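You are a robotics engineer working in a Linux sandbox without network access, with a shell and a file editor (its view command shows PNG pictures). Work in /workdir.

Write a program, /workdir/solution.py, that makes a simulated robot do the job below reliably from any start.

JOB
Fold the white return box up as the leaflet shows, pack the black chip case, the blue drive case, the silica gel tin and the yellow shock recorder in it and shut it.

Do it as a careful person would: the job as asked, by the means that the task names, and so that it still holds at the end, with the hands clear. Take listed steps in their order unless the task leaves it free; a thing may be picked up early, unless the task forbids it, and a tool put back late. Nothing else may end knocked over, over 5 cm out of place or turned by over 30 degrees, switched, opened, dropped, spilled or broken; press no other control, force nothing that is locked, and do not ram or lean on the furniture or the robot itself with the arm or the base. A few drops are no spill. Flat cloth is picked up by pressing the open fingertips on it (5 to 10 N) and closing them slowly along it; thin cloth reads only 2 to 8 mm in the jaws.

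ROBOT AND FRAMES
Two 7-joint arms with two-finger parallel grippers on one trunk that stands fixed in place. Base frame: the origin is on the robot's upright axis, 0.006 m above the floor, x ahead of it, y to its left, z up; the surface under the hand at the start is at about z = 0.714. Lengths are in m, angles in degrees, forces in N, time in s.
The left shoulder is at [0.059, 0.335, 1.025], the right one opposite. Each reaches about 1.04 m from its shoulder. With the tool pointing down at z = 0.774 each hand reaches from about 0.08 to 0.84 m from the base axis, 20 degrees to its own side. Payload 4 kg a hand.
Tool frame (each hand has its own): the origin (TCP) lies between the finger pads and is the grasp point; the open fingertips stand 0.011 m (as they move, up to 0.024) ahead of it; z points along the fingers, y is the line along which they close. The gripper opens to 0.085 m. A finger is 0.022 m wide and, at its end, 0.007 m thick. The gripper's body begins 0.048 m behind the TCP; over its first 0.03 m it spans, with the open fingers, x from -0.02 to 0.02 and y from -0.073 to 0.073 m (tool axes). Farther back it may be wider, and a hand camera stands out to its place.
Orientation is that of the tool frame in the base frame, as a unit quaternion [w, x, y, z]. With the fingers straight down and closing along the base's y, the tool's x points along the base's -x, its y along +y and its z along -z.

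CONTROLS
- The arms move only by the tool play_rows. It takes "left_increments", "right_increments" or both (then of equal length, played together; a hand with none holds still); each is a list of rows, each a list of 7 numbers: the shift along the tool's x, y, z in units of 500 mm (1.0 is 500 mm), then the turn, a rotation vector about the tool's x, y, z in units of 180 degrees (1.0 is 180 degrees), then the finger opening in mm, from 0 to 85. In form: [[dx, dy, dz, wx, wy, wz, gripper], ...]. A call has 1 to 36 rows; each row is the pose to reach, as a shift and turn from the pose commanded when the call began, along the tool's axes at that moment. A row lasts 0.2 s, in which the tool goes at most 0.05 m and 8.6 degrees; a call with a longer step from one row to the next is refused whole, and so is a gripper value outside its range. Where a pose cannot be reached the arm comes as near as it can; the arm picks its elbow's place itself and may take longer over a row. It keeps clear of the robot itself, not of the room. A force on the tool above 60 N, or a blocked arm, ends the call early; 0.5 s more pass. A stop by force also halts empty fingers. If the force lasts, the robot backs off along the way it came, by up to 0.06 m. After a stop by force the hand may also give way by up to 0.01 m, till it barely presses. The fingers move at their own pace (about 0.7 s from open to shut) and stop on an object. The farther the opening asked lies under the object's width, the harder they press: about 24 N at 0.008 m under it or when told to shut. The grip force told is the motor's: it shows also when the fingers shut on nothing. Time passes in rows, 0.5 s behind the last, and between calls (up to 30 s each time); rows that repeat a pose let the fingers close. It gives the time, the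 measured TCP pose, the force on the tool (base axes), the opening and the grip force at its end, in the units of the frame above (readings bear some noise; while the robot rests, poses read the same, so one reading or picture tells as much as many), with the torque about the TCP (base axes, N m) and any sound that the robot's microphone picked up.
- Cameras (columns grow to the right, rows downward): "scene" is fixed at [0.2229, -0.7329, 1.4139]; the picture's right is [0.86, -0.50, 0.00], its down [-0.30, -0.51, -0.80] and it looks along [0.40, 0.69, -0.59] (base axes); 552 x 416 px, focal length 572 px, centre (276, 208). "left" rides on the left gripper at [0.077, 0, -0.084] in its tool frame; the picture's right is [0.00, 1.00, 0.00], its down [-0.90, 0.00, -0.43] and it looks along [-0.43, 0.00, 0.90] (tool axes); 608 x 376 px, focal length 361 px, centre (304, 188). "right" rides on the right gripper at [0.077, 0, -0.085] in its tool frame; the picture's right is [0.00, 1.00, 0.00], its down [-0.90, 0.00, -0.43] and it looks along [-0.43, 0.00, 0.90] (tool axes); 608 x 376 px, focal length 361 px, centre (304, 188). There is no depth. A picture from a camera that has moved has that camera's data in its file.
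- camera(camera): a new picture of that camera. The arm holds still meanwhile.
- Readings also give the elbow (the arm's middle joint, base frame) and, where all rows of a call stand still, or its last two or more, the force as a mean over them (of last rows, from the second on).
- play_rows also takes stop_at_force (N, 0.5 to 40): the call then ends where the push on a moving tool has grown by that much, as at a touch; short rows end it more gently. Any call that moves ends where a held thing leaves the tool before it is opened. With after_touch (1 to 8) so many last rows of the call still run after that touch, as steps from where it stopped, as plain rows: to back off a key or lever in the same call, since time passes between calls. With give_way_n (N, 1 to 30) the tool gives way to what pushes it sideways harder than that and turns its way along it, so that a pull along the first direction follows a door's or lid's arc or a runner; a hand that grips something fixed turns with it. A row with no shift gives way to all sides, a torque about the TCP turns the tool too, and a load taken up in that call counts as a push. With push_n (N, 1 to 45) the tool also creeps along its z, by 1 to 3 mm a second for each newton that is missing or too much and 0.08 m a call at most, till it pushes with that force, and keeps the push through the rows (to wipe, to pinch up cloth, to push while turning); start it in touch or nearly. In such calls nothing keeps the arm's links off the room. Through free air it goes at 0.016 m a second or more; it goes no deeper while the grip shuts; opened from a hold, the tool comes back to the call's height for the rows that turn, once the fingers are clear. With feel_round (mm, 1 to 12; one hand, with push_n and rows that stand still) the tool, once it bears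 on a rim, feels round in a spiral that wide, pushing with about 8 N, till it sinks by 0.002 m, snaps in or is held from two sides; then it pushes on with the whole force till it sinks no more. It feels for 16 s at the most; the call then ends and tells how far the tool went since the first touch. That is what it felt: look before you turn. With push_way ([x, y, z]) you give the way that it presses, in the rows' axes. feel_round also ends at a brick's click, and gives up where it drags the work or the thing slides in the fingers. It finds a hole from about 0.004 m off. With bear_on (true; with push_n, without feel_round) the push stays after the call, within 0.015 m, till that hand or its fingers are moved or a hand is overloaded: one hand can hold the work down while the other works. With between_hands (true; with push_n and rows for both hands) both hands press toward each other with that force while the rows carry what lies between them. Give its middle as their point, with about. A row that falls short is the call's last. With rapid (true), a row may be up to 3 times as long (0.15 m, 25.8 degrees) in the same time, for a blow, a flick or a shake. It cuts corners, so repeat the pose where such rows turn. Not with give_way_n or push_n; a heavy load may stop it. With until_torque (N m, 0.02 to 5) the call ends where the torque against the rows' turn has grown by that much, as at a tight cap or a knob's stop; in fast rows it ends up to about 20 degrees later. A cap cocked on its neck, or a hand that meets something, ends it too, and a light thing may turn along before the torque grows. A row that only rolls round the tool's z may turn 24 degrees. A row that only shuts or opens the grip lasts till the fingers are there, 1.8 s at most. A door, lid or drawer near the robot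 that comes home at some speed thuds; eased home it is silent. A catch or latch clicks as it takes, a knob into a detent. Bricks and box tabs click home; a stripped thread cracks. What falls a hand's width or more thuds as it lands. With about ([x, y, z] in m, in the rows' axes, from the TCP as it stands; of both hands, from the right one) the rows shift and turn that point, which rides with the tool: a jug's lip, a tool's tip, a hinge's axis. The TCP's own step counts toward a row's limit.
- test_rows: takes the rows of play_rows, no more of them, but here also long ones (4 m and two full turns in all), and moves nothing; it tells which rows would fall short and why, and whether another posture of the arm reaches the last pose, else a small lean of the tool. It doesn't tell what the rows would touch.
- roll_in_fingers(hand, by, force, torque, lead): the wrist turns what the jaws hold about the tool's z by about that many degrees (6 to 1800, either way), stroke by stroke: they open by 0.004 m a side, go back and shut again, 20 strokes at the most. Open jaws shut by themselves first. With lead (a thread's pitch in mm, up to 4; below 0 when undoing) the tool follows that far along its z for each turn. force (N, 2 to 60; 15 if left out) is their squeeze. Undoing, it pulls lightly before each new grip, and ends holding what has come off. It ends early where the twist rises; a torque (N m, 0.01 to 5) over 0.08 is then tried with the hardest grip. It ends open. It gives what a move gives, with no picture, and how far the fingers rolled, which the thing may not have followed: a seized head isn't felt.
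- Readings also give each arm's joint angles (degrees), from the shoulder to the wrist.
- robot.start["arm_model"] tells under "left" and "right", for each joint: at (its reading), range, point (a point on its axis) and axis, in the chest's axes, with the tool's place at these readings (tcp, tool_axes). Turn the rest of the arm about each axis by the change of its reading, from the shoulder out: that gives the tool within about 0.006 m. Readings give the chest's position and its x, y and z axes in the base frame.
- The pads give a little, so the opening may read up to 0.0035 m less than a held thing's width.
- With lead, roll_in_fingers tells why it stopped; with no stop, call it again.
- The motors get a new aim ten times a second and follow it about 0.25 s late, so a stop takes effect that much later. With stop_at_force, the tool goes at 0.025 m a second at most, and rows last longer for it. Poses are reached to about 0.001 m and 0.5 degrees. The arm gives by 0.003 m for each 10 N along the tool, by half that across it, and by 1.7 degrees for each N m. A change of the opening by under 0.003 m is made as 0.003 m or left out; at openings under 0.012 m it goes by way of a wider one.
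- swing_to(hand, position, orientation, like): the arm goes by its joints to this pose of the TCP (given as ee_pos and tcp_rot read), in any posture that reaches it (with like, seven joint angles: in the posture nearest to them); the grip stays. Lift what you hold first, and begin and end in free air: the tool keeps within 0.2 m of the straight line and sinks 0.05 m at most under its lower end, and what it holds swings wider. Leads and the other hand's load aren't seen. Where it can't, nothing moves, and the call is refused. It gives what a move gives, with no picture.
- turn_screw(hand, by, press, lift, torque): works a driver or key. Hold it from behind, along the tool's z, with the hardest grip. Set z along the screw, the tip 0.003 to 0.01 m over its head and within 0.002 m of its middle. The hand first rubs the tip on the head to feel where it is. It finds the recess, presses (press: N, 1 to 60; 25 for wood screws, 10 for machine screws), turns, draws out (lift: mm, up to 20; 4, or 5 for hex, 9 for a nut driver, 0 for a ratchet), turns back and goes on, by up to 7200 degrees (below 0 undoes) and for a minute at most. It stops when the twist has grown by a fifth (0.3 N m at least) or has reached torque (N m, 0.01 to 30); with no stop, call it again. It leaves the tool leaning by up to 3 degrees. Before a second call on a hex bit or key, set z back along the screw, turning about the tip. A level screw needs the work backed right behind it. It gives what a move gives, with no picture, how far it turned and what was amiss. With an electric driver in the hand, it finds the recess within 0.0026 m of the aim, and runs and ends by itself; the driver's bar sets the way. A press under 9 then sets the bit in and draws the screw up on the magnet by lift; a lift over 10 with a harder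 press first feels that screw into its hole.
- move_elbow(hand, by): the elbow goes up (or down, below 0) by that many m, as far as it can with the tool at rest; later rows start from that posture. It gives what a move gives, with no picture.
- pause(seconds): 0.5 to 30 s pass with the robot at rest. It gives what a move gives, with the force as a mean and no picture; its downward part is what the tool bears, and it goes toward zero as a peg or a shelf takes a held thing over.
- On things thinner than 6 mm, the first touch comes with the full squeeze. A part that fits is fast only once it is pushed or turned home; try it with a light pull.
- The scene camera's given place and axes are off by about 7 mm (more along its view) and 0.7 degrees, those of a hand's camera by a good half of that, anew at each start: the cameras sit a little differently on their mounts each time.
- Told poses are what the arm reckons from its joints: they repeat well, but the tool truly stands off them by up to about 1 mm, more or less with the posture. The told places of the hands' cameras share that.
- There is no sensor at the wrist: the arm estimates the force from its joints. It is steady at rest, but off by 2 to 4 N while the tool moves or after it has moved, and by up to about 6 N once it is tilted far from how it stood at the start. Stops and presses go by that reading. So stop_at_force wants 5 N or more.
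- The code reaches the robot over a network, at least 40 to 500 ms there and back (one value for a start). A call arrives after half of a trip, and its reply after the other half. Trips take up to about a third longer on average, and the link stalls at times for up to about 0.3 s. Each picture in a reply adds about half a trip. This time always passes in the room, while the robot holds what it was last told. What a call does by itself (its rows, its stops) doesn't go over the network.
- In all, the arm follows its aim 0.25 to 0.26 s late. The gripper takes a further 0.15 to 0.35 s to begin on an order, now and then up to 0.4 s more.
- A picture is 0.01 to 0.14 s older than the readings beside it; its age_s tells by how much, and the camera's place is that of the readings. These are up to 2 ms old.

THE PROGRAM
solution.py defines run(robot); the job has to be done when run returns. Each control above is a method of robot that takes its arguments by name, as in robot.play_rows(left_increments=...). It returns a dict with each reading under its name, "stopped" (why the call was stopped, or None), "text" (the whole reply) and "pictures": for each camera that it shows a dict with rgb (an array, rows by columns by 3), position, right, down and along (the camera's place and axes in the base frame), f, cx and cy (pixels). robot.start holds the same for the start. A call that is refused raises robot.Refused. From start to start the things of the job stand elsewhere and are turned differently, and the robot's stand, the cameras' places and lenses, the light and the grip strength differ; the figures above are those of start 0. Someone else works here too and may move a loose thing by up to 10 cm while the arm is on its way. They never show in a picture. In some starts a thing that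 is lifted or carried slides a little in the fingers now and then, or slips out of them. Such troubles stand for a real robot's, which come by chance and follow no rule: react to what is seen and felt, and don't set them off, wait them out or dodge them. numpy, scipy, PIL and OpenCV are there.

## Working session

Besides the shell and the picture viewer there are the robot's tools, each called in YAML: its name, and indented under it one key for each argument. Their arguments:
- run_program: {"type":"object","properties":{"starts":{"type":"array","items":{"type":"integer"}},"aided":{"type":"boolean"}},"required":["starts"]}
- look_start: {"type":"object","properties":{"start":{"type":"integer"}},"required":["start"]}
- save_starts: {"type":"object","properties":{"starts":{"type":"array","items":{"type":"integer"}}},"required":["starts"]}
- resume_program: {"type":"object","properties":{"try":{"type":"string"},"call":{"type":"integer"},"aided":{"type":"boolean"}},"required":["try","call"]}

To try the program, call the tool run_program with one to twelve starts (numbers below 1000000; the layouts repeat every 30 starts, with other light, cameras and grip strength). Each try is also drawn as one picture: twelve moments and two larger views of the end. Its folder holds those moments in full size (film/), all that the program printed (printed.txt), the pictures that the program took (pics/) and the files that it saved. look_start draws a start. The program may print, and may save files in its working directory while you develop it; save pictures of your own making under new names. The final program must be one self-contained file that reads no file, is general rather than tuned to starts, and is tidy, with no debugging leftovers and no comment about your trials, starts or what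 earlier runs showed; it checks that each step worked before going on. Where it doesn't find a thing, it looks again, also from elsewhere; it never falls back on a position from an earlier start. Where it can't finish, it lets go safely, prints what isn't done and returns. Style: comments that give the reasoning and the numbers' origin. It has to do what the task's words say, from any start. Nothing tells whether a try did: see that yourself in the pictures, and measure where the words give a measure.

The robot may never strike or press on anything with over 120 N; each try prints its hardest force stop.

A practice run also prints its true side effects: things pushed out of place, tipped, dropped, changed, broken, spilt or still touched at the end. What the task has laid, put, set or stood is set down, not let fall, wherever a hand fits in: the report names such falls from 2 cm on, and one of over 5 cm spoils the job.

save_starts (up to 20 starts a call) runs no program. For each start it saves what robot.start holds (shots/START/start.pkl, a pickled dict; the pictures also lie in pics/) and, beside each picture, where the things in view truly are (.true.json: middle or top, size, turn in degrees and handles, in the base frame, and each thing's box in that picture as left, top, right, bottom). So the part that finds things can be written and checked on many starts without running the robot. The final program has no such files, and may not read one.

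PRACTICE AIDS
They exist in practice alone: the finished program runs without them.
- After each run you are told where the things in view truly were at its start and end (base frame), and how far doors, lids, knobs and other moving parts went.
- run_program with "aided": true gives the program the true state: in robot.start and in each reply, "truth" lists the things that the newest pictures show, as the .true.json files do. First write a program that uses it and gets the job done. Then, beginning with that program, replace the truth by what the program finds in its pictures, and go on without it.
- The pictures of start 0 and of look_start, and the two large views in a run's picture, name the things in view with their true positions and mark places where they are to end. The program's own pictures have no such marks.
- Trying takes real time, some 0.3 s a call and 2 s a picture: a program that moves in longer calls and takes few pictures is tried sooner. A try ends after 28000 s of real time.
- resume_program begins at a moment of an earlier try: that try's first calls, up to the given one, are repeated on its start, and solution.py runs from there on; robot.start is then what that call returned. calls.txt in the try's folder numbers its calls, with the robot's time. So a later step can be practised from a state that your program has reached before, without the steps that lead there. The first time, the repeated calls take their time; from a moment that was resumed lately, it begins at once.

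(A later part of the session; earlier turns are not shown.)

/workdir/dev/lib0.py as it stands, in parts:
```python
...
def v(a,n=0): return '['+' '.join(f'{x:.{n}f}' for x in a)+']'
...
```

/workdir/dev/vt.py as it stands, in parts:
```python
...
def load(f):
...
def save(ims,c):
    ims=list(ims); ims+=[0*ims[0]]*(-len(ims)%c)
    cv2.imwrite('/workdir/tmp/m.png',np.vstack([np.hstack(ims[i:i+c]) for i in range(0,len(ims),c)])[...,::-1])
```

```bash
cd /workdir && for f in e6 e7 e8 e12 e18 e19 e20 e23 c1; do echo "=== $f"; cat dev/$f.py; done
```

```text
=== e6
def main(robot):
    d=Dev(robot,B7())
    hold2(d,'left',(0,25),lean(Y,22,-X),[0,4,30])
    fold2(d,'right',(0,-101.5),-Y,51.2,160,Y,dwell=10)
    park(d,'right',(0,-200)); park(d,'left',(0,200))
    hold2(d,'right',(0,-25),lean(-Y,22,-X),[0,-4,30]); rebase(d)
    fold2(d,'left',(0,101.5),Y,51.2,160,Y,dwell=10)
    d.cam('left','right')
    ear2(d,'left',-1,1,140,lean(Y,0),2)
    ear2(d,'left',1,1,140,lean(Y,0),2)
    park(d,'left',(0,200)); park(d,'right',(0,-200))
    hold2(d,'left',(45,25),lean(Y,22,-X),[4,0,32]); rebase(d)
    ear2(d,'right',1,-1,140,lean(Y,0),2)
    ear2(d,'right',-1,-1,140,lean(Y,0),2)
    d.cam('left','right')
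    fold2(d,'right',(-141,0),-X,52,112,-X,lift=48)
    d.cam('left','right','scene')
=== e7
def main(robot):
    d=Dev(robot,B7()); rebase(d)
    h='right'
    o=-X
    u=lambda a:o*cs(a)+Z*sn(a)
    y=0
    Q=lambda a,f,r: V(-86.5,y,1.5)+54.5*u(a)+r*u(a+f)
    T=lambda a,f: Q(a,f,52)-13*u(max(a+f,90))+5*X*(a+f<90)
    d.go(h,T(0,14)*[1,1,0],*[T(0,f) for f in np.arange(20,51,6)],step=8)
    d.go(h,*[T(a,np.interp(a,[40,90],[50,36])) for a in np.arange(6,91,6)])
    d.wait(8)
    d.go(h,*[T(a,f) for a,f in zip(np.linspace(85,40,7),np.linspace(35,20,7))])
    p=d.at(h); d.go(h,[p[0]-5,0,115])
    for sy in (-1,):
        d.go(h,([-75,sy*135,115],lean(-Y,0,-X),0,pad(0,0)),[-75,sy*135,35])
        d.go(h,[-75,sy*108,35],step=5,tag='push'); d.wait(3)
        d.go(h,[-75,sy*135,35],step=8); d.go(h,[-75,sy*135,115])
    d.go(h,([-89,63,115],lean(-Y,20,-X),0,pad(0,0)+[11,0,0])); d.go(h,[-89,63,60])
    d.go(h,[-89,62,55],[-88,56,47],step=3,tag='ear down'); d.wait(3); d.go(h,[-88,56,70]); d.go(h,[-88,56,115])
    y=-55
    lead=pad(0,0)+[0,-7,0]
    d.go(h,([-165,y,115],lean(-Y,12,-X),0,pad(0,0)),[-165,y,115],[-165,y,115],[-165,y,115],(Q(40,20,34),None,0,lead))
    d.go(h,*[Q(a,f,36) for a,f in zip(np.linspace(45,88,8),np.linspace(22,45,8))])
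    if d.ang('FW')<70: return
    d.go(h,*[Q(88,f,39) for f in np.arange(53,78,8)])
    d.go(h,Q(88,85,42),Q(88,93,42))
    d.go(h,Q(88,98,44),Q(88,104,44))
    d.go(h,Q(88,110,44),Q(88,116,44))
    if d.F(h)[2]>20 or d.ang('FW')<70: return
    d.go(h,Q(88,121,45),Q(88,126,45))
    d.cam('right','left')
    p=d.at('left')
    d.go('left',[p[0],p[1],10],step=5)
    d.go('left',[p[0],p[1],120],[0,180,120])
    d.go('left',*[([0,180,120],rot(Z,a)@D) for a in (90,180,270)])
    g=70; c=V(-60,55,75)
    d.go('left',(c,lean(Y,12,X),g,pad(0,g)))
    d.show()
    d.cam('left','scene')
=== e8
def main(robot):
    d=Dev(robot,B7()); rebase(d)
    h='left'
    for g,z in [(40,10),(20,10),(8,10),(4,10),(0,10)]:
        c=V(-83,55,z)
        d.go(h,(c,None,g,pad(0,g)),c,c,step=15); log([d.ang(n) for n in('FW','WT','IW')],d.A.last['left_finger_force'],d.A.last['left_gripper_width'])
    d.wait(2); log([d.ang(n) for n in('FW','WT','IW')])
    for z in (5,0):
        d.go(h,[-83,55,z],step=3); log([d.ang(n) for n in('FW','WT','IW')],d.A.last['left_finger_force'],d.A.last['left_gripper_width'])
    d.go(h,[-83,55,9],step=3)
    c=V(-82,-55,62)
    d.go('right',(c+40*Z,None,0,pad(0,0)),c)
    for z in (52,47,42):
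        d.go('right',[-82,-55,z],step=3); log([d.ang(n) for n in('FW','WT','IW')])
    d.go('right',c); park(d,'right',(0,-200))
    c=V(-83,55,9)
    d.go(h,(c,None,40),c,c,c)
    d.go(h,c+100*Z); d.wait(5); log([d.ang(n) for n in('FW','WT','IW')])
    d.cam('left','scene')
=== e12
def lidpt(bw,ld,s,y,n=0):
    u=lambda a:V(cs(a),0,sn(a))
    return V(86.5,y,1.5)+51*u(bw)+s*u(bw+ld)+n*u(bw+ld+90)
def main(robot):
    d=Dev(robot,B7()); rebase(d)
    c=V(-82,-20,62)
    d.go('right',(c+40*Z,lean(Y,0,-X),0,pad(0,0)),c)
    d.go('right',[-81,-20,40],step=3)
    d.go('right',c); park(d,'left',(0,250))
    d.go('left',*[([100,250,150],rot(Z,a)@D,0) for a in (180,90,0)])
    hold2(d,'right',(50,-30),lean(-Y,22,-X),[0,0,25])
    ear2(d,'left',1,1,160,lean(Y,0),8,start=65); d.wait(1)
    park(d,'left',(0,200)); park(d,'right',(0,-200))
    hold2(d,'left',(50,30),lean(Y,22,-X),[0,0,25])
    ear2(d,'right',1,-1,165,lean(Y,0),3,start=65); d.wait(1)
    park(d,'right',(0,-200)); park(d,'left',(200,250)); d.cam('scene'); rebase(d)
    items=[([0.285,-0.227],82,51,(-33,42)),([0.53,-0.228],0,46,(-33,-42)),([0.394,-0.236],30,32,(32,42)),([0.636,-0.23],154,36,(32,-42))]
    h='right'
    for xy,yaw,w,to in items:
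        p=d.B.L([*xy,0.71]); R=rot(Z,yaw-d.B.a)@D; off=pad(0,w)*[0,0,1]
        d.go(h,([p[0],p[1],100],R,w+20,off),[p[0],p[1],25],[p[0],p[1],10],[p[0],p[1],3])
        c=[p[0],p[1],3]
        d.go(h,(c,None,w-6),c,c)
        d.go(h,[p[0],p[1],90],([*to,90],D if yaw<90 else rot(Z,180)@D),[*to,25],[*to,12],[*to,6],[*to,6])
        d.go(h,([*to,6],None,w+10),[*to,6],[*to,6],[*to,100],tag='put')
    h='right'; R=lean(-Y,40,-X); c=V(-83,-66,35)
    d.go(h,(c-70*R[:,2],R,36,pad(0,0)),c-20*R[:,2],c-10*R[:,2],c)
    d.go(h,(c,None,0),c,c,c,tag='pinch')
    H=V(-88,0,0)
    d.go(h,*[(H+rot(Y,-a)@(c-H),rot(Y,-a)@R) for a in (2,4,6,8,10)],tag='tilt')
    L=lean(Y,30,-X)
    d.go('left',([225,165,100],L,0,pad(0,0)),[225,165,12],[225,145,12],[225,130,12],tag='under')
    d.both([[225,y,z] for y,z in zip(np.linspace(130,122,6),np.linspace(12,25,6))],[(H+rot(Y,-a)@(c-H)-Z*(10-a)*0.7,rot(Y,-a)@R) for a in (10,8,6,4,2,0)],tag='down')
    P=lambda a:lidpt(a,0,np.interp(a,[20,90],[88,110]),np.interp(a,[20,70],[122,112]),np.interp(a,[20,90],[-25,-8.5]))
    d.go('left',*[P(a) for a in np.arange(24,43,6)])
    d.go('left',*[P(a) for a in np.arange(48,67,6)])
    d.go('left',*[P(a) for a in np.arange(72,91,6)])
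    d.cam('left','scene')
    d.go('left',*[lidpt(90,a,110,112,-8.5) for a in np.arange(6,43,6)])
    d.go('left',*[lidpt(90,a,110,112,-8.5) for a in np.arange(48,79,6)])
    d.cam('left','scene'); d.wait(10)
    d.go('left',*[lidpt(a,a-12,110,112,-8.5) for a in np.arange(86,40,-5)])
    p=d.at('left'); d.go('left',p+[10,100,50]); d.wait(2)
    d.cam('left','scene')
=== e18
def main(robot):
    d=Dev(robot,B7()); d.B=Box([{'name':'white return box','centre':[0.467,-0.023,0.712],'foot_top_z':[0.71,0.713],'yaw':-88}])
    d.go('left',*[lidpt(90,a,110,112,-8.5) for a in (7,14,21,28)]); survey(d); d.wait(10); survey(d)
    d.go('left',*[lidpt(a,(a-50)*0.7,110,np.interp(a,[62,86],[135,114]),-12) for a in np.arange(86,61,-4)])
    p=d.at('left'); d.go('left',p+[10,70,0]); d.wait(1)
    A=survey(d); rebase2(d,A)
    def W(k,a,s=130,g=0,r=32,gam=25,bw=72,ld=20,n=0):
        U=V(cs(bw+ld),0,sn(bw+ld)); N=V(-U[2],0,U[0]); p=lidpt(bw,ld,s,k*96.7,n)
        U=V(cs(92),0,sn(92)); N=V(-U[2],0,U[0])
        Q=rot(U,k*a)
        return (p+Q@(k*r*Y),Q@frame(-U*cs(gam)-k*Y*sn(gam),k*N),g,pad(0,0))
    b0,l0=A['BW'],A['LID']
    d.go('left',W(1,0,108,70,90,25,b0,l0),W(1,0,108,70,32,25,b0,l0))
    d.go('left',*[W(1,0,108+22*t,70-50*t,32,25,b0+(72-b0)*t,l0+(20-l0)*t,10*t) for t in np.linspace(0,1,8)]); survey(d)
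    d.go('left',*[W(1,0)]*3,tag='pinch'); survey(d)
    h='right'; p=d.at(h); R=lean(-Y,40,-X)
    d.go(h,(p,None,30),p,p); d.go(h,p-60*R[:,2],([0,-230,200],lean(-Y,10,-X))); survey(d)
    d.go('right',*[([30,-230,230],rot(Z,a)@D) for a in (90,180,270)])
    d.go(h,W(-1,0,170,50,70),W(-1,0,130,50)); d.go(h,*[W(-1,0)]*4,tag='pinch'); survey(d)
    B=lambda *L,**kw:d.both([W(1,*x) for x in L],[W(-1,*x) for x in L],**kw)
    B(*[(a,) for a in range(7,71,7)])
    for h,k in(('left',1),('right',-1)):
        d.go(h,*[W(k,a) for a in np.arange(77,134,7)])
        for a in (140,147,153): d.go(h,W(k,a))
        survey(d); d.wait(15)
        d.go(h,*[W(k,a) for a in np.arange(147,69 if k>0 else 95,-7)])
    d.go(h,*[W(-1,98,130,24)]*3); d.go(h,W(-1,98,160,24,75)); survey(d)
    d.go('right',*[([-60,-200,220],rot(Z,a)@D) for a in (180,90)])
    d.go('left',*[W(1,a) for a in (77,84,91,98,105,112,105,98)])
    A=survey(d); keep=d.B; rebase2(d,A)
    R=lean(-Y,40,-X); c=V(-83,-66,35)
    d.go(h,(c-70*R[:,2],R,36,pad(0,0)),c-20*R[:,2],c-10*R[:,2],c)
    d.go(h,(c,None,0),c,c,c,tag='pinch'); d.go(h,c-6*Z,step=3)
    d.B=keep; h='left'
    d.go(h,*[W(1,98,130,24)]*3); d.go(h,W(1,98,160,24,75))
    d.go('left',([100,100,300],rot(Z,90)@D))
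    A=survey(d); rebase2(d,A)
    bw,ld=A['BW'],A['LID']
    def Fl(a,r,g):
        t=bw+ld+a; U=V(cs(t),0,sn(t)); N=V(-U[2],0,U[0])
        return (lidpt(bw,ld,163.3,20)+r*U,frame(-U,N),g,pad(0,0))
    d.go(h,Fl(21,80,80),Fl(21,10,80)); d.go(h,*[Fl(21,10,0)]*5,tag='pinch'); survey(d)
    d.go(h,*[Fl(a,10,0) for a in np.arange(28,106,7)]); survey(d); d.wait(8)
    d.go(h,*[Fl(a,10,0) for a in np.arange(98,60,-7)]); d.go(h,*[Fl(63,10,24)]*3); d.go(h,Fl(63,70,24)); 
    A=survey(d); rebase2(d,A); bw,ld=A['BW'],A['LID']
    L=lean(Y,45,-X)
    d.go(h,[60,180,260],(lidpt(bw,ld,90,150,-30),L,0),lidpt(bw,ld,90,78,-30))
    P=lambda t:lidpt(bw+(90-bw)*t,ld+(30-ld)*t,90,78,np.interp(t,[0,0.5],[-30,-8.5]))
    d.go(h,*[P(t) for t in np.linspace(0,1,10)]); survey(d)
    d.go(h,*[lidpt(90,a,90,78,-8.5) for a in (35,40,45)]); survey(d)
=== e19
def main(robot):
    d=Dev(robot,B7()); d.B=Box([{'name':'white return box','centre':[0.467,-0.021,0.712],'foot_top_z':[0.71,0.713],'yaw':-87}])
    def W(k,a,s=130,g=0,r=32,gam=25,bw=72,ld=20,n=0):
        p=lidpt(bw,ld,s,k*96.7,n)
        U=V(cs(92),0,sn(92)); N=V(-U[2],0,U[0])
        Q=rot(U,k*a)
        return (p+Q@(k*r*Y),Q@frame(-U*cs(gam)-k*Y*sn(gam),k*N),g,pad(0,0))
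    h='left'
    d.go('right',*[W(-1,a) for a in (91,84,77)])
    d.go(h,*[W(1,a) for a in (77,84,91,98)])
    d.go(h,*[W(1,98,130,24)]*3); d.go(h,W(1,98,160,24,75))
    d.go('left',([60,80,290],rot(Z,90)@D))
    A=survey(d); bw,ld=A['BW'],A['LID']
    def Fl(a,r,g,y=35):
        t=bw+ld+a; U=V(cs(t),0,sn(t)); N=V(-U[2],0,U[0])
        return (lidpt(bw,ld,163.3,y)+r*U,frame(-U,N),g,pad(0,0))
    keep=d.B; rebase2(d,A)
    d.go(h,Fl(-5,75,60),Fl(-5,10,60)); d.go(h,*[Fl(-5,10,0)]*5,tag='pinch'); survey(d)
    now=d.B; d.B=keep; h='right'
    d.go(h,*[W(-1,84,130,26)]*3); d.go(h,W(-1,84,160,26,80))
    d.go('right',*[([-60,-200,220],rot(Z,a)@D) for a in (180,90)])
    d.B=now
    A=survey(d); rebase2(d,A)
    R=lean(-Y,40,-X); c=V(-83,-66,35)
    d.go(h,(c-70*R[:,2],R,36,pad(0,0)),c-20*R[:,2],c-10*R[:,2],c)
    d.go(h,(c,None,0),c,c,c,tag='pinch'); d.go(h,c-6*Z,step=3)
    h='left'; b0,l0=A['BW'],A['LID']; P=[]
    for t in np.linspace(0,1,12):
        bw=b0+(48-b0)*t; ld=l0+(12-l0)*t; P.append(Fl(-5+65*t,10,0))
    d.go(h,*P); survey(d)
    d.go(h,*[Fl(a,10,0) for a in np.arange(67,110,7)]); survey(d); d.wait(10)
    d.go(h,*[Fl(a,10,0) for a in np.arange(102,60,-7)]); d.go(h,*[Fl(63,10,24)]*3); d.go(h,Fl(63,70,24)); 
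    A=survey(d); rebase2(d,A); bw,ld=A['BW'],A['LID']
    L=lean(Y,45,-X)
    d.go(h,[60,180,260],(lidpt(bw,ld,60,150,-30),L,0),lidpt(bw,ld,60,78,-30))
    P=lambda t:lidpt(bw+(90-bw)*t,ld+(25-ld)*t,60,78,np.interp(t,[0,0.5],[-30,-8.5]))
    d.go(h,*[P(t) for t in np.linspace(0,1,10)]); survey(d)
    d.go(h,*[lidpt(90,a,60,78,-8.5) for a in (30,35,40,45)]); survey(d)
=== e20
def main(robot):
    d=Dev(robot,B7()); d.B=Box([{'name':'white return box','centre':[0.461,-0.019,0.712],'foot_top_z':[0.71,0.713],'yaw':-86}])
    h='right'; p=d.at(h); R=lean(-Y,40,-X)
    d.go(h,(p,None,30),p,p); d.go(h,p-60*R[:,2],([-30,-200,130],lean(-Y,45,-X),0)); A=survey(d); rebase2(d,A); bw,ld=A['BW'],A['LID']
    d.go(h,lidpt(bw,ld,125,-130,34),lidpt(bw,ld,125,-101,34),lidpt(bw,ld,125,-101,34),step=8)
    d.go(h,lidpt(bw,ld,125,-150,34))
    h='left'
    for a in (45,50,55,60,65,70,74):
        d.go(h,lidpt(90,a,60,78,-8.5)); survey(d,('right',))
    survey(d)
=== e23
def main(robot):
    d=Dev(robot,B7()); d.B=Box([{'name':'white return box','centre':[0.444,-0.021,0.712],'foot_top_z':[0.71,0.713],'yaw':-81}])
    u=lambda a:V(cs(a),0,sn(a))
    Fp=lambda ld,f,r:lidpt(90,ld,163.3,0)+r*u(90+ld+f)-1.5*u(180+ld+f)
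    h='right'; Rt=lambda t:rot(Y,-t)@lean(-Y,0,-X); R=Rt(30); g=50; lead=pad(1,g)
    d.go(h,[-100,-150,150],(Fp(67,63,24)+50*Z,R,g,lead)); d.go(h,Fp(68,63,24),step=10); survey(d)
    h='left'; p=d.at(h); L=lean(Y,25,-X); leadL=pad(0,0)+[0,7,0]
    d.go(h,p+[5,0,25],step=8)
    d.go(h,([110,0,100],L,0,leadL),[110,0,44]); d.go(h,[92,0,44],step=5); survey(d)
    for ld,f,e in ((69,72,1),(70,82,2),(71,92,3),(71,100,4),(75,100,4),(79,100,4),(80.5,98,4)):
        d.both([V(92-e,0,44)],[Fp(ld,f,24)+e*X],step=3)
    survey(d)
    p=d.at('right')
    for t,e in ((22,4),(16,2),(10,0),(5,-2),(0,-4)):
        d.both([V(92-max(e,0),0,44)],[([p[0]+e,0,57],Rt(t))],step=3)
    survey(d)
    for t,z in ((-4,57),(-8,57),(-12,57)): d.go('right',([p[0]-4,0,z],Rt(t))); survey(d)
    d.wait(3)
    d.go('right',[p[0]-4,0,80],step=5); survey(d)
    d.go('left',[110,0,44],step=5); survey(d)
    park(d,'right',(-100,-200)); park(d,'left',(0,200)); survey(d); d.wait(10); survey(d)
=== c1
def tool(cam,lean=(0,0)):
    l=np.array([*lean,0.]); a=np.linalg.norm(l)
    z=-Z*cs(a)-(l/a*sn(a) if a else 0); y=unit(np.cross(z,cam)); return np.c_[np.cross(y,z),y,z]
def main(robot):
    B=Box(robot.start['truth']); out=[robot.start]
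    for h,k,y in(('left',1,0.22),('right',-1,-0.10)):
        R=tool(-k*Y,(0,k*25)); p=V(0.53,y,1.27)-R@[0.077,0,-0.084]
        try: r=robot.swing_to(hand=h,position=p.tolist(),orientation=R2q(R),like=[-20,25,-50,65,20,80,50])
        except robot.Refused as e: log('refused',e); return
        log(r['t'],r[h+'_joint angles'],r['stopped'])
    def shot(h,r):
        c=robot.camera(camera=h); c['read']={k:x for k,x in r.items() if k not in('pictures','truth')}; out.append(c)
    for h in HANDS: shot(h,r)
    shot('scene',r)
    d=Dev(robot); d.A.last=r
    for h in HANDS: d.A.sync(h)
    d.B=Box(robot.start['truth']); d.B.R=np.eye(3); d.B.a=0
    d.both([([0,120,170],tool(X),85,pad(0,0))],[([0,-120,170],tool(X,(-10,0)),85,pad(0,0))] if B.o[0]<0.55 else [([-60,-120,170],tool(X,(-10,0)),85,pad(0,0))])
    for h in HANDS: shot(h,d.A.last); log(d.A.last[h+'_joint angles'])
    pickle.dump(out,open('data.pkl','wb'))
    t=robot.test_rows(left_increments=[[0,0,0,0,0,0.5,85],[0,0,0,0,0,0.99,85],[0,0,0,0,0,-0.5,85],[1.5,0,0,0,0,0,85]]); log(t)
    t=robot.test_rows(left_increments=[[0,0,0,0,0,0.2,85]]); log(t)
    t=robot.test_rows(left_increments=[[0,0.1*k,0,0,0,0,85] for k in range(1,6)]); log(t)
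    d.go('right',[-50,-250,170])
    d.B=Box(robot.start['truth'])
    hold2(d,'left',(0,25),lean(Y,22,-X),[0,0,10]); hold2(d,'left',(0,25),lean(Y,22,-X),[0,4,30])
```

```bash
cd /workdir && for f in vt t1 t2 t3 lay top mont; do echo "=== $f"; cat dev/$f.py; done; ls runs | tail -30; du -sh runs; df -h . | tail -1
```

```text
=== vt
import pickle,time,sys,glob
exec(open('/workdir/src/a_base.py').read()); exec(open('/workdir/src/b_card.py').read())
np.set_printoptions(precision=2,suppress=True,linewidth=200)
def poses(r):
    return {h:Pose(1000*np.array(r[h+'_ee_pos']),Rotation.from_quat(np.roll(r[h+'_tcp_rot'],-1)).as_matrix(),1000*r[h+'_gripper_width']) for h in HANDS}
def load(f):
    D=pickle.load(open(f,'rb')); M={h:np.zeros(6) for h in HANDS}; V=[]
    for h in HANDS: V.append(View(D[0]['pictures'][h],h,poses(D[0]),M[h]))
    for c in D[1:]:
        h=list(c['pictures'])[0]
        if h!='scene': V.append(View(c['pictures'][h],h,poses(c['read']),M[h]))
    th={t['name']:t for c in D for t in c['truth']}; t=th['white return box']
    T=Box.flat(x=t['centre'][0]*1e3,y=t['centre'][1]*1e3,z=(t['centre'][2]+sum(t['foot_top_z']))/3*1e3-1.5,yaw=t['yaw']+90)
    return V,M,T,th
def draw(box,v,s=2):
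    im=cv2.resize(v.rgb.astype('u1'),None,fx=s,fy=s,interpolation=cv2.INTER_CUBIC)
    i=box.shown(v); p,n=v.edges(*box.rim()[i,:3].swapaxes(0,1)); o=v.find_steps(p,n,2)
    for q,k in zip(p,o): cv2.circle(im,tuple(np.rint(((q+.5)*s-.5)*4).astype(int)),5,(0,255,0) if np.isfinite(k) else (255,0,0),-1,cv2.LINE_AA,2)
    return im
def save(ims,c):
    ims=list(ims); ims+=[0*ims[0]]*(-len(ims)%c)
    cv2.imwrite('/workdir/tmp/m.png',np.vstack([np.hstack(ims[i:i+c]) for i in range(0,len(ims),c)])[...,::-1])
=== t1
exec(open('dev/vt.py').read())
acc=0;cnt=0
P=grid(np.arange(-210,360,.25),np.arange(-165,165.1,.25),[3.]); sh=(2280,1321)
for f in sorted(glob.glob('runs/049*/data.pkl')):
    V,M,T,th=load(f); t0=time.time()
    b=Box.flat(x=500,y=100,z=720,yaw=0)
    b=search_place(b,V[2:4],grid(steps(300,720,15),steps(-150,360,15),steps(-60,110,5)),7); b0=b.place-T.place
    b=search_place(b,V[2:4],b.place+grid(steps(-15,15,3),steps(-15,15,3),steps(-5,5,1)),3); t1=time.time()
    b=fit(b,V[:4],dict(x=20,y=20,z=20,yaw=5),(8,5,3,2),list(M.values()))
    b=fit(b,V,dict(x=20,y=20,z=20,yaw=5),(6,3,2,2),list(M.values()))
    print(f[5:17],b0,b.origin-T.origin,'%.1f'%(b['yaw']-T['yaw']),M['left'],M['right'],np.array([support(b,[v]) for v in V]),'%.1f %.1f'%(t1-t0,time.time()-t1))
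    for v in V:
        Q=b.to_base(P).astype('f4'); px=v.project(Q).astype('f4').reshape(*sh,2); m=cv2.resize(v.sees(Q.reshape(*sh,3)[::8,::8]).astype('f4'),sh[::-1])>.99
        g=cv2.remap(v.rgb.mean(2),px[...,0],px[...,1],cv2.INTER_CUBIC); g/=np.percentile(g[m],75); w=m*(300/(v.eye[2]-720))**4
        acc=acc+g*w; cnt=cnt+w
np.save('tmp/avg.npy',((acc+acc[:,::-1])/(cnt+cnt[:,::-1]+1e-6)).astype('f4'))
=== t2
exec(open('dev/vt.py').read())
a=np.load('tmp/avg.npy'); im=cv2.cvtColor(np.clip(a.T[660:]*200,0,255).astype('u1'),cv2.COLOR_GRAY2RGB).copy()
for n,p in PANELS.items():
    cv2.polylines(im,[np.rint((p.outline[:,:2]+[210,0])*4*16).astype('i4')],True,(255,0,0),1,cv2.LINE_AA,4)
for x in range(-200,360,20): cv2.putText(im,str(x),((x+210)*4-12,655),0,.4,(255,255,0)); cv2.line(im,((x+210)*4,625),((x+210)*4,640),(255,255,0))
save([im[100:,:1300],im[100:,980:]],1)
=== t3
exec(open('dev/vt.py').read())
a=np.load('tmp/avg.npy')
def edge(p,n,w=4):
    p=vec(*p);n=unit(vec(*n));t=np.arange(-w,w,.05); q=p+t[:,None]*n
    I=ndimage.map_coordinates(a,((q+[210,165])*4).T,order=3); d=-ndimage.gaussian_filter1d(I,6,order=1); return q[d.argmax()]
for nm,L in dict(front=[((-193,y),(-1,0)) for y in(10,90)]+[((-196,56),(-1,0))],inner=[((x,98),(0,1)) for x in(-188,-170,-150,-141)],fw=[((-137,101),(-1,0))]+[((x,102),(0,1)) for x in(-130,-100,-88)],
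  ear=[((-110,105),(0,-1)),((110,105),(0,-1)),((-142,120),(-1,0)),((142,120),(1,0)),((138,142),(0,1)),((126,149),(0,1)),((100,151),(0,1))],side=[((0,152),(0,1))],bw=[((110,102),(0,1)),((139,100),(1,0))],
  wing=[((145,y),(-1,0)) for y in(100,103,108,113,118,123)]+[((x,y),(0,1)) for x,y in((165,127),(172,131),(180,135),(188,138),(195,139),(230,139),(275,139))]+[((294,102),(1,0)),((281,134),(1,0))],
  lid=[((142,97),(0,1)),((298,97),(0,1)),((301,94.5),(1,0))],flap=[((305,90),(0,1)),((338,82),(0,1)),((343,20),(1,0)),((343,70),(1,0))],slot=[((-82,56),(1,0)),((-77,56),(-1,0)),((-79.5,37),(0,1)),((-79.5,74),(0,-1))]).items():
    print(nm,*[np.round(edge(*x),1) for x in L])
for x0 in(-86.5,-141,86.5,137.5,300.8):
    i=int((x0+210)*4); p=ndimage.gaussian_filter1d(a[:,560:760].mean(1),8)[i-30:i+30]; print(x0,(i-30+p.argmin())/4-210,end='; ')
for x0,y0 in((0,101.5),(220,96.7)):
    i=int((y0+165)*4); j=int((x0+210)*4); p=ndimage.gaussian_filter1d(a[j-200:j+200].mean(0),4)[i-30:i+30]; print(y0,(i-30+p.argmin())/4-165,end='; ')
=== lay
import json,glob,numpy as np
def things(s):
    th={}
    for f in glob.glob(f'/workdir/shots/{s}/pics/*.true.json'):
        for t in json.load(open(f))['things']:
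            n=t['name']
            if n.startswith('folded'): n+=str(round(t['centre'][2],2))+str(round(t['centre'][0],2))
            th[n]=t
    return th
if __name__=='__main__':
  for s in range(30):
    th=things(s); b=th['white return box']; o=np.array(b['centre'][:2]); a=(b['yaw']+90+180)%360-180; c,sn=np.cos(np.radians(a)),np.sin(np.radians(a)); R=np.array([[c,-sn],[sn,c]])
    L=lambda n:(np.round(R.T@(np.array(th[n]['centre'][:2])-o)*1000).astype(int).tolist() if n in th else None)
    d=lambda x,y:'%.2f/%.2f'%tuple(np.linalg.norm(o+R@[x/1e3,y/1e3]-[0.06,k*0.335]) for k in(1,-1))
    print(s,o,int(a),'flap',d(343,0),'LW',d(225,140),'RW',d(225,-140),'lid',d(225,0),'base',d(0,0),'leaf',L('return box leaflet'),int(th['return box leaflet']['yaw']+90-a) if 'return box leaflet' in th else '',*[L(n) for n in('black chip case','blue drive case','silica gel tin','yellow shock recorder')])
=== top
import sys,pickle,numpy as np,cv2
sys.path.insert(0,'dev')
from lay import things
def ortho(c,z,x0,x1,y0,y1,res):
    xs=np.arange(x1,x0,-res); ys=np.arange(y1,y0,-res)
    P=np.stack([*np.meshgrid(xs,ys,indexing='ij'),np.full((len(xs),len(ys)),z)],-1)-np.array(c['position'])
    d=P@np.array(c['along']); u=c['f']*(P@np.array(c['right']))/d+c['cx']; v=c['f']*(P@np.array(c['down']))/d+c['cy']
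    u[d<=0]=-9
    im=cv2.remap(c['rgb'],u.astype('f4'),v.astype('f4'),cv2.INTER_LINEAR)
    H,W=c['rgb'].shape[:2]
    return im,(u>=0)&(u<W-1)&(v>=0)&(v<H-1),v
out=[]
for s in map(int,sys.argv[1:]):
    st=pickle.load(open(f'shots/{s}/start.pkl','rb')); z=things(s)['white return box']['centre'][2]
    im,m,_=ortho(st['pictures']['scene'],z,0,1.1,-0.5,0.7,0.003)
    for h in('right','left'):
        a,m,v=ortho(st['pictures'][h],z,0,1.1,-0.5,0.7,0.003); m&=v<290; im[m]=a[m]
    for k in(1,-1): cv2.circle(im,(int((0.7-k*0.335)/0.003),int((1.1-0.06)/0.003)),int(0.735/0.003),(0,255,0) if k>0 else (255,0,0),1)
    cv2.putText(im,str(s),(5,20),0,0.7,(255,255,0),2); out.append(im)
rows=[np.hstack(out[i:i+4]) for i in range(0,len(out),4)]
cv2.imwrite('tmp/m.png',np.vstack(rows)[...,::-1])
=== mont
import sys
from PIL import Image
# usage: mont.py cols scale files...
c=int(sys.argv[1]); s=float(sys.argv[2]); fs=sys.argv[3:]
ims=[Image.open(f).convert('RGB') for f in fs]
w=int(max(i.width for i in ims)*s); h=int(max(i.height for i in ims)*s)
im=Image.new('RGB',(w*c,h*((len(ims)+c-1)//c)))
for k,i in enumerate(ims): im.paste(i.resize((int(i.width*s),int(i.height*s)),Image.LANCZOS),(w*(k%c),h*(k//c)))
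im.save('/workdir/tmp/m.png')
032_start7
033_start7
034_start7
035_start7
036_start7
037_start7
038_start7
039_start7
040_start7
041_start1
041_start16
041_start18
041_start2
041_start23
041_start37
042_start7
043_start7
044_start7
045_start7
046_start7
047_start7
048_start7
049_start11
049_start14
049_start15
049_start2
049_start22
049_start33
049_start5
049_start7
441M	runs
/dev/vda        252G  1.9G   80G   3% /
```

```bash
cd /workdir && ls runs/048_start7 runs/048_start7/film start0/pics; python3 dev/lay.py; python3 dev/top.py 0 1 2 3 4 5 6 7 8 9 10 11; cp tmp/m.png tmp/m1.png
```

```text
runs/048_start7:
calls.txt
film
film.png
log.txt
pics
printed.txt
solution.py
state.txt

runs/048_start7/film:
00_548s.png
01_554s.png
02_559s.png
03_568s.png
04_574s.png
05_575s.png
06_577s.png
07_583s.png
08_585s.png
09_590s.png
10_601s.png
11_602s.png

start0/pics:
000_left.json
000_left.png
000_right.json
000_right.png
000_scene.json
000_scene.png
0 [0.49  0.116] 20 flap 0.76/0.94 LW 0.59/0.89 RW 0.74/0.80 lid 0.66/0.83 base 0.48/0.62 leaf None  [-262, -60] [-163, -140] [-80, -189] [19, -222]
1 [0.486 0.1  ] 14 flap 0.77/0.92 LW 0.61/0.87 RW 0.75/0.76 lid 0.67/0.81 base 0.49/0.61 leaf None  [-192, -160] [-86, -189] [168, -156] [84, -188]
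2 [0.455 0.093] -18 flap 0.80/0.79 LW 0.68/0.82 RW 0.72/0.61 lid 0.68/0.71 base 0.46/0.58 leaf None  [-74, -212] [16, -203] [132, -192] [196, -182]
3 [0.45  0.243] -10 flap 0.74/0.89 LW 0.64/0.93 RW 0.65/0.71 lid 0.63/0.82 base 0.40/0.70 leaf None  [-114, -288] [-33, -232] [48, -204] [217, -206]
4 [0.531 0.104] -5 flap 0.85/0.91 LW 0.72/0.90 RW 0.79/0.74 lid 0.74/0.81 base 0.52/0.64 leaf None  [-125, -227] [-16, -225] [137, -212] [220, -207]
5 [0.5   0.042] 55 flap 0.64/0.92 LW 0.46/0.79 RW 0.71/0.84 lid 0.58/0.80 base 0.53/0.58 leaf None  [-143, -204] [-15, -213] [83, -285] [212, -200]
6 [0.568 0.093] -9 flap 0.90/0.93 LW 0.76/0.92 RW 0.82/0.75 lid 0.78/0.83 base 0.56/0.66 leaf [321, -403] -2 [-219, -142] [128, -194] [-107, -232] [8, -211]
7 [ 0.472 -0.026] 2 flap 0.83/0.82 LW 0.67/0.78 RW 0.81/0.67 lid 0.73/0.71 base 0.55/0.52 leaf [320, -424] -8 [-194, -194] [-85, -207] [51, -204] [157, -210]
8 [ 0.539 -0.033] 5 flap 0.89/0.89 LW 0.72/0.83 RW 0.87/0.74 lid 0.78/0.77 base 0.60/0.57 leaf None  [-297, 8] [-218, -162] [-56, -198] [38, -210]
9 [0.556 0.113] -2 flap 0.87/0.95 LW 0.73/0.93 RW 0.81/0.78 lid 0.76/0.84 base 0.54/0.67 leaf None  [-213, -153] [-200, -228] [-86, -245] [101, -219]
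10 [0.543 0.109] -11 flap 0.87/0.90 LW 0.74/0.91 RW 0.79/0.73 lid 0.75/0.81 base 0.53/0.66 leaf None  [-124, -246] [-43, -249] [73, -240] [-175, -165]
11 [0.575 0.105] 26 flap 0.83/1.01 LW 0.66/0.93 RW 0.82/0.88 lid 0.73/0.90 base 0.56/0.68 leaf None  [-296, -124] [-254, -63] [-50, -196] [43, -275]
12 [0.55  0.095] 40 flap 0.75/0.99 LW 0.57/0.89 RW 0.78/0.89 lid 0.67/0.88 base 0.55/0.65 leaf None  [-192, -169] [-130, -204] [9, -230] [118, -300]
13 [ 0.502 -0.002] 61 flap 0.61/0.88 LW 0.43/0.74 RW 0.70/0.82 lid 0.57/0.76 base 0.56/0.55 leaf None  [-105, -230] [-14, -240] [81, -253] [183, -252]
14 [0.39  0.091] -10 flap 0.73/0.76 LW 0.59/0.78 RW 0.67/0.58 lid 0.62/0.67 base 0.41/0.54 leaf None  [17, -264] [240, -167] [333, -109] [122, -210]
15 [0.623 0.098] 66 flap 0.71/1.02 LW 0.53/0.87 RW 0.79/0.97 lid 0.66/0.91 base 0.61/0.71 leaf None  [-224, -139] [-133, -193] [-43, -201] [54, -208]
16 [0.498 0.075] 21 flap 0.77/0.93 LW 0.60/0.86 RW 0.76/0.79 lid 0.67/0.81 base 0.51/0.60 leaf None  [51, -196] [-49, -198] [224, -208] [141, -202]
17 [0.47  0.129] 12 flap 0.76/0.92 LW 0.60/0.88 RW 0.72/0.76 lid 0.65/0.81 base 0.46/0.62 leaf None  [-112, -218] [-19, -256] [74, -229] [147, -223]
18 [0.419 0.103] 11 flap 0.72/0.86 LW 0.56/0.83 RW 0.69/0.70 lid 0.61/0.75 base 0.43/0.57 leaf None  [-48, -223] [43, -212] [133, -243] [224, -191]
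19 [0.563 0.111] 25 flap 0.82/1.01 LW 0.65/0.93 RW 0.81/0.87 lid 0.72/0.89 base 0.55/0.67 leaf None  [-177, -205] [-75, -234] [13, -216] [138, -221]
20 [0.566 0.117] 39 flap 0.77/1.02 LW 0.59/0.92 RW 0.79/0.91 lid 0.69/0.90 base 0.55/0.68 leaf None  [-176, -205] [37, -250] [-51, -222] [123, -267]
21 [0.452 0.122] 25 flap 0.71/0.93 LW 0.54/0.87 RW 0.70/0.78 lid 0.61/0.81 base 0.45/0.60 leaf None  [-218, -160] [-115, -208] [132, -310] [59, -277]
22 [0.4  0.24] 24 flap 0.65/0.97 LW 0.50/0.93 RW 0.62/0.81 lid 0.55/0.86 base 0.35/0.67 leaf None  [-33, -214] [255, -207] [58, -217] [176, -220]
23 [0.451 0.092] 2 flap 0.77/0.86 LW 0.62/0.84 RW 0.73/0.69 lid 0.66/0.75 base 0.46/0.58 leaf None  [-46, -217] [90, -229] [-124, -202] [180, -195]
24 [0.544 0.075] 67 flap 0.62/0.95 LW 0.44/0.80 RW 0.71/0.90 lid 0.57/0.84 base 0.55/0.63 leaf None  [-207, -167] [-93, -191] [-24, -206] [101, -215]
25 [0.47  0.092] 25 flap 0.73/0.92 LW 0.56/0.85 RW 0.73/0.78 lid 0.63/0.81 base 0.48/0.59 leaf None  [-162, -219] [-61, -210] [83, -241] [204, -208]
26 [0.409 0.083] 17 flap 0.69/0.85 LW 0.53/0.81 RW 0.68/0.70 lid 0.59/0.74 base 0.43/0.54 leaf None  [-134, -203] [-19, -223] [73, -239] [177, -232]
27 [0.543 0.144] 33 flap 0.77/1.02 LW 0.60/0.93 RW 0.77/0.89 lid 0.68/0.90 base 0.52/0.68 leaf None  [-260, -91] [-182, -154] [-59, -212] [16, -252]
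28 [0.506 0.147] 15 flap 0.78/0.96 LW 0.63/0.92 RW 0.75/0.81 lid 0.68/0.86 base 0.48/0.66 leaf None  [-192, -145] [-70, -199] [63, -235] [136, -263]
29 [0.486 0.04 ] 66 flap 0.57/0.89 LW 0.39/0.75 RW 0.66/0.83 lid 0.53/0.78 base 0.52/0.57 leaf None  [-46, -213] [-124, -215] [-187, -134] [175, -230]
```

View /workdir/start0/pics/000_scene.png

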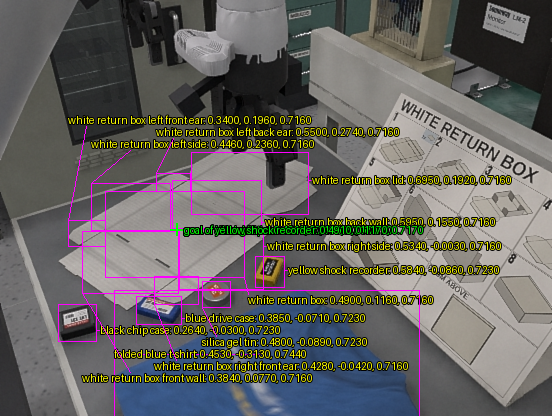

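View /workdir/tmp/m1.png

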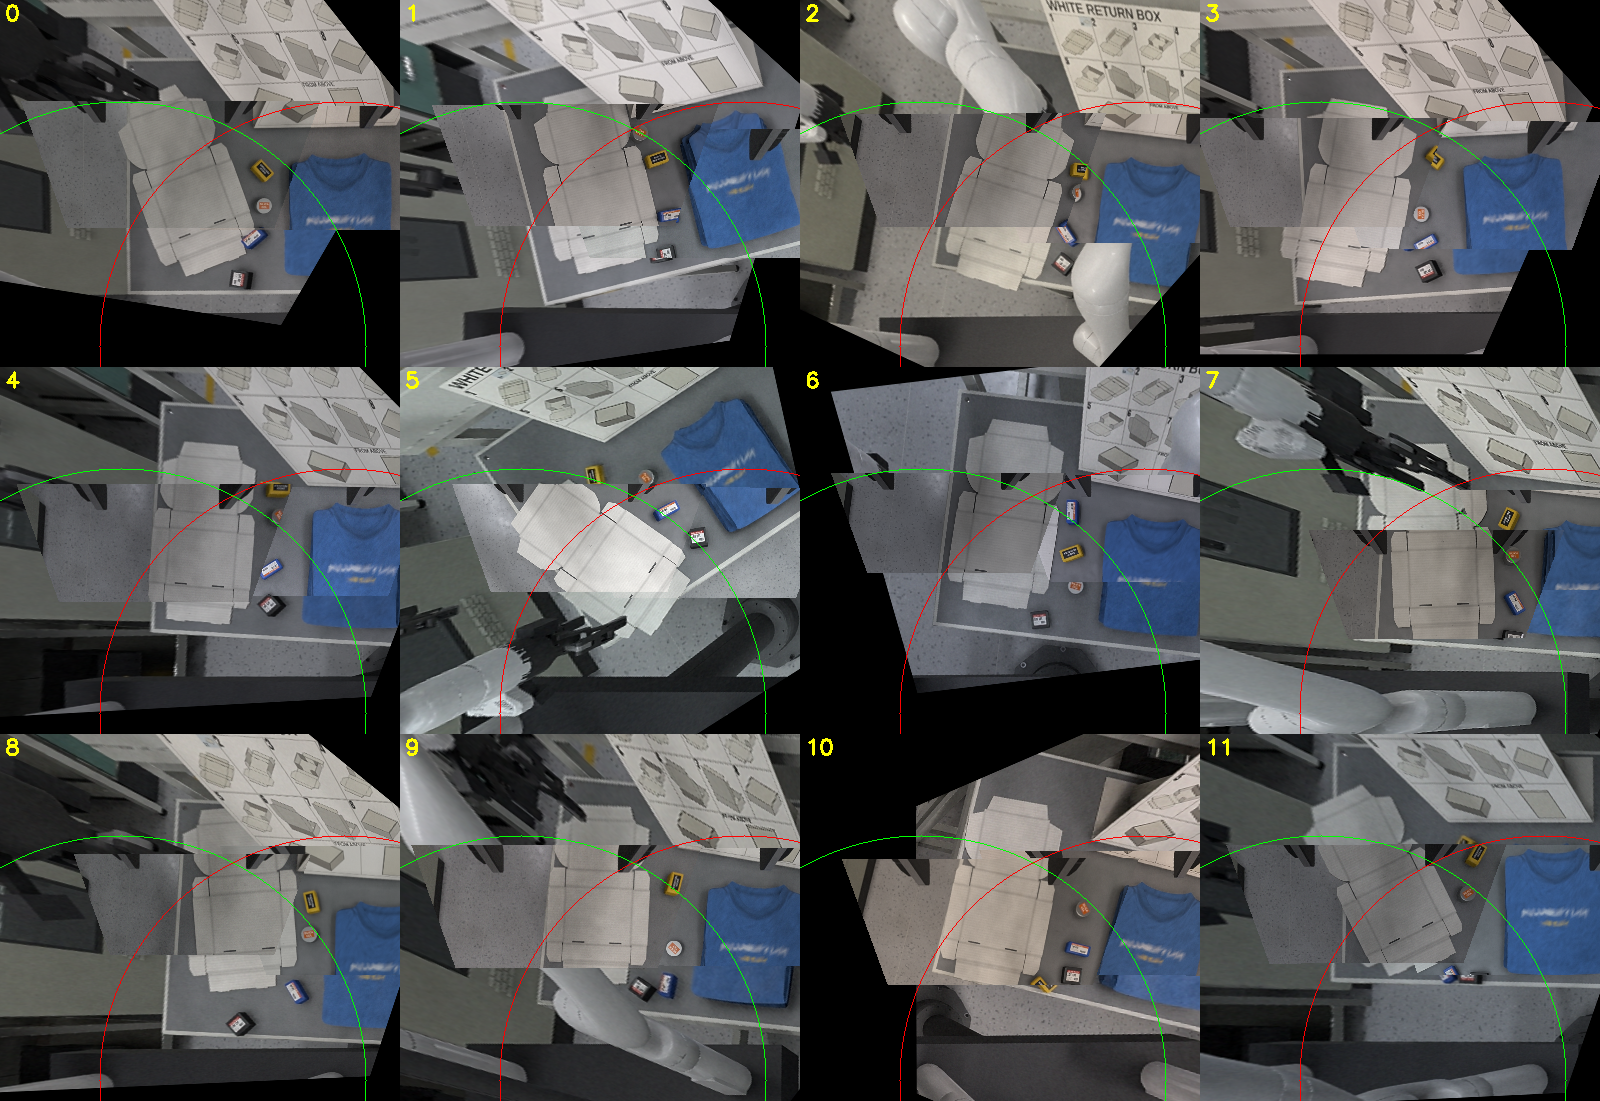

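```bash
cd /workdir && cat > dev/t4.py <<'E'
exec(open('dev/vt.py').read())
ims=[]
for s in (5,15,22):
    V,M,T,th=load(f'runs/049_start{s}/data.pkl'); ims+=[v.rgb.astype('u1') for v in (V[2],V[3],V[5])]
    print(s,[(n,t['centre'],t.get('size')) for n,t in th.items() if not n.startswith('white')])
save(ims,3)
D=pickle.load(open('runs/049_start5/data.pkl','rb')); print(D[0]['arm_model']['left'])
E
python3 dev/t4.py; cat runs/049_start5/log.txt | cut -c1-400
```

```text
5 [('black chip case', [0.585, -0.192, 0.722], [0.051, 0.051, 0.017]), ('blue drive case', [0.666, -0.093, 0.722], [0.068, 0.032, 0.017]), ('silica gel tin', [0.781, -0.054, 0.722], [0.046, 0.045, 0.017]), ('yellow shock recorder', [0.785, 0.101, 0.722], [0.06, 0.036, 0.018])]
15 [('black chip case', [0.659, -0.163, 0.733], [0.051, 0.051, 0.017]), ('blue drive case', [0.745, -0.102, 0.733], [0.068, 0.032, 0.017]), ('silica gel tin', [0.789, -0.023, 0.733], [0.046, 0.045, 0.017]), ('yellow shock recorder', [0.835, 0.063, 0.734], [0.06, 0.036, 0.018])]
22 [('black chip case', [0.457, 0.031, 0.721], [0.051, 0.051, 0.017]), ('blue drive case', [0.717, 0.155, 0.721], [0.068, 0.032, 0.017]), ('silica gel tin', [0.541, 0.065, 0.721], [0.046, 0.045, 0.017]), ('yellow shock recorder', [0.65, 0.11, 0.721], [0.06, 0.036, 0.018]), ('folded blue t-shirt', [0.616, -0.151, 0.721], [0.286, 0.372, 0.02])]
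{'at': [-8.67, 35.18, -48.95, 81.49, 26.58, 75.34, 138.27], 'range': [[-175.0, 175.0], [-126.0, 126.0], [-175.0, 175.0], [2.0, 145.0], [-175.0, 175.0], [-117.0, 117.0], [-175.0, 175.0]], 'point': [[0.06, 0.33, -0.1284], [0.0592, 0.3353, 0.0], [0.178, 0.3599, 0.172], [0.2946, 0.3734, 0.3467], [0.4417, 0.2344, 0.2967], [0.518, 0.166, 0.2699], [0.5177, 0.1656, 0.1024]], 'axis': [[0.0, 0.0, -1.0], [-0.1508, 0.9886, 0.0], [0.5695, 0.0869, 0.8174], [0.5104, 0.7421, -0.4345], [0.7215, -0.6445, -0.2532], [0.6658, 0.7461, -0.0017], [-0.0012, -0.0013, -1.0]], 'slides': [False, False, False, False, False, False, False], 'tcp': [0.5176, 0.1654, -0.0396], 'tool_axes': [[-1.0, 0.0002, 0.0012], [0.0002, 1.0, -0.0013], [-0.0012, -0.0013, -1.0]]}
4.0 [-36.1, 32.2, -60.0, 61.1, 4.0, 93.3, 72.8] None
9.0 [-21.6, 32.7, -60.7, 60.7, 6.8, 88.0, 59.5] None
13s  l:[0.1 119.2 170.4] F[-1 -1 2] g85 r:[0.5 -120.5 169.1] F[1 -2 -1] g85 box[0 0 2]55/0  
[5.4, 32.1, -23.6, 93.1, 14.4, 57.8, -33.7]
[19.2, 30.7, -21.3, 96.3, 22.8, 48.7, -51.4]
{'stopped': None, 'text': 'left hand would fall short: row 4 (row 4: joint 4 at its end (1 is at the shoulder); short by 0.5 m and 60.0 degrees; no clear posture reaches the last pose from here)', 'left hand would fall short': 'row 4 (row 4: joint 4 at its end (1 is at the shoulder); short by 0.5 m and 60.0 degrees; no clear posture reaches the last pose from here)', 'truth': [{'name': 'white retu
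{'stopped': None, 'text': 'every row is in reach', 'every row is in reach': '', 'truth': [{'name': 'white return box', 'centre': [0.5, 0.042, 0.715], 'size': [0.203, 0.173, 0.003], 'yaw': -35.0, 'tilt': 0, 'foot_top_z': [0.713, 0.716]}, {'name': 'black chip case', 'centre': [0.585, -0.192, 0.722], 'size': [0.051, 0.051, 0.017], 'yaw': -80.0, 'tilt': 0, 'foot_top_z': [0.713, 0.73]}, {'name': 'white
{'stopped': None, 'text': 'left hand would fall short: row 4, 5 (row 4: the arm would meet the other arm; short by 0.028 m and 0.0 degrees; no clear posture reaches the last pose from here; it does with the tool turned by [-11.0, 11.0, 0.0] degrees about the base axes)', 'left hand would fall short': 'row 4, 5 (row 4: the arm would meet the other arm; short by 0.028 m and 0.0 degrees; no clear pos
15s  r:[-50.4 -250.8 169.9] F[2 -1 0] g85  
17s  l:[-1.3 24.6 19.4] F[1 2 1] g0 box[0 0 2]0/0  
18s hold l:[-1.1 23.8 6.1] F[0 8 22] g0  
19s hold l:[-1.1 23.8 6.4] F[1 -1 10] g0  
20s hold l:[-1.1 23.8 6.3] F[-0 2 11] g0  
22s  l:[-0.9 24.3 18.8] F[-0 2 2] g0  
23s hold l:[-1.3 24.0 6.4] F[-1 7 22] g0  
24s hold l:[-1.3 24.0 6.4] F[0 9 32] g0  
25s hold l:[-1.2 24.0 6.4] F[-1 7 33] g0  
```

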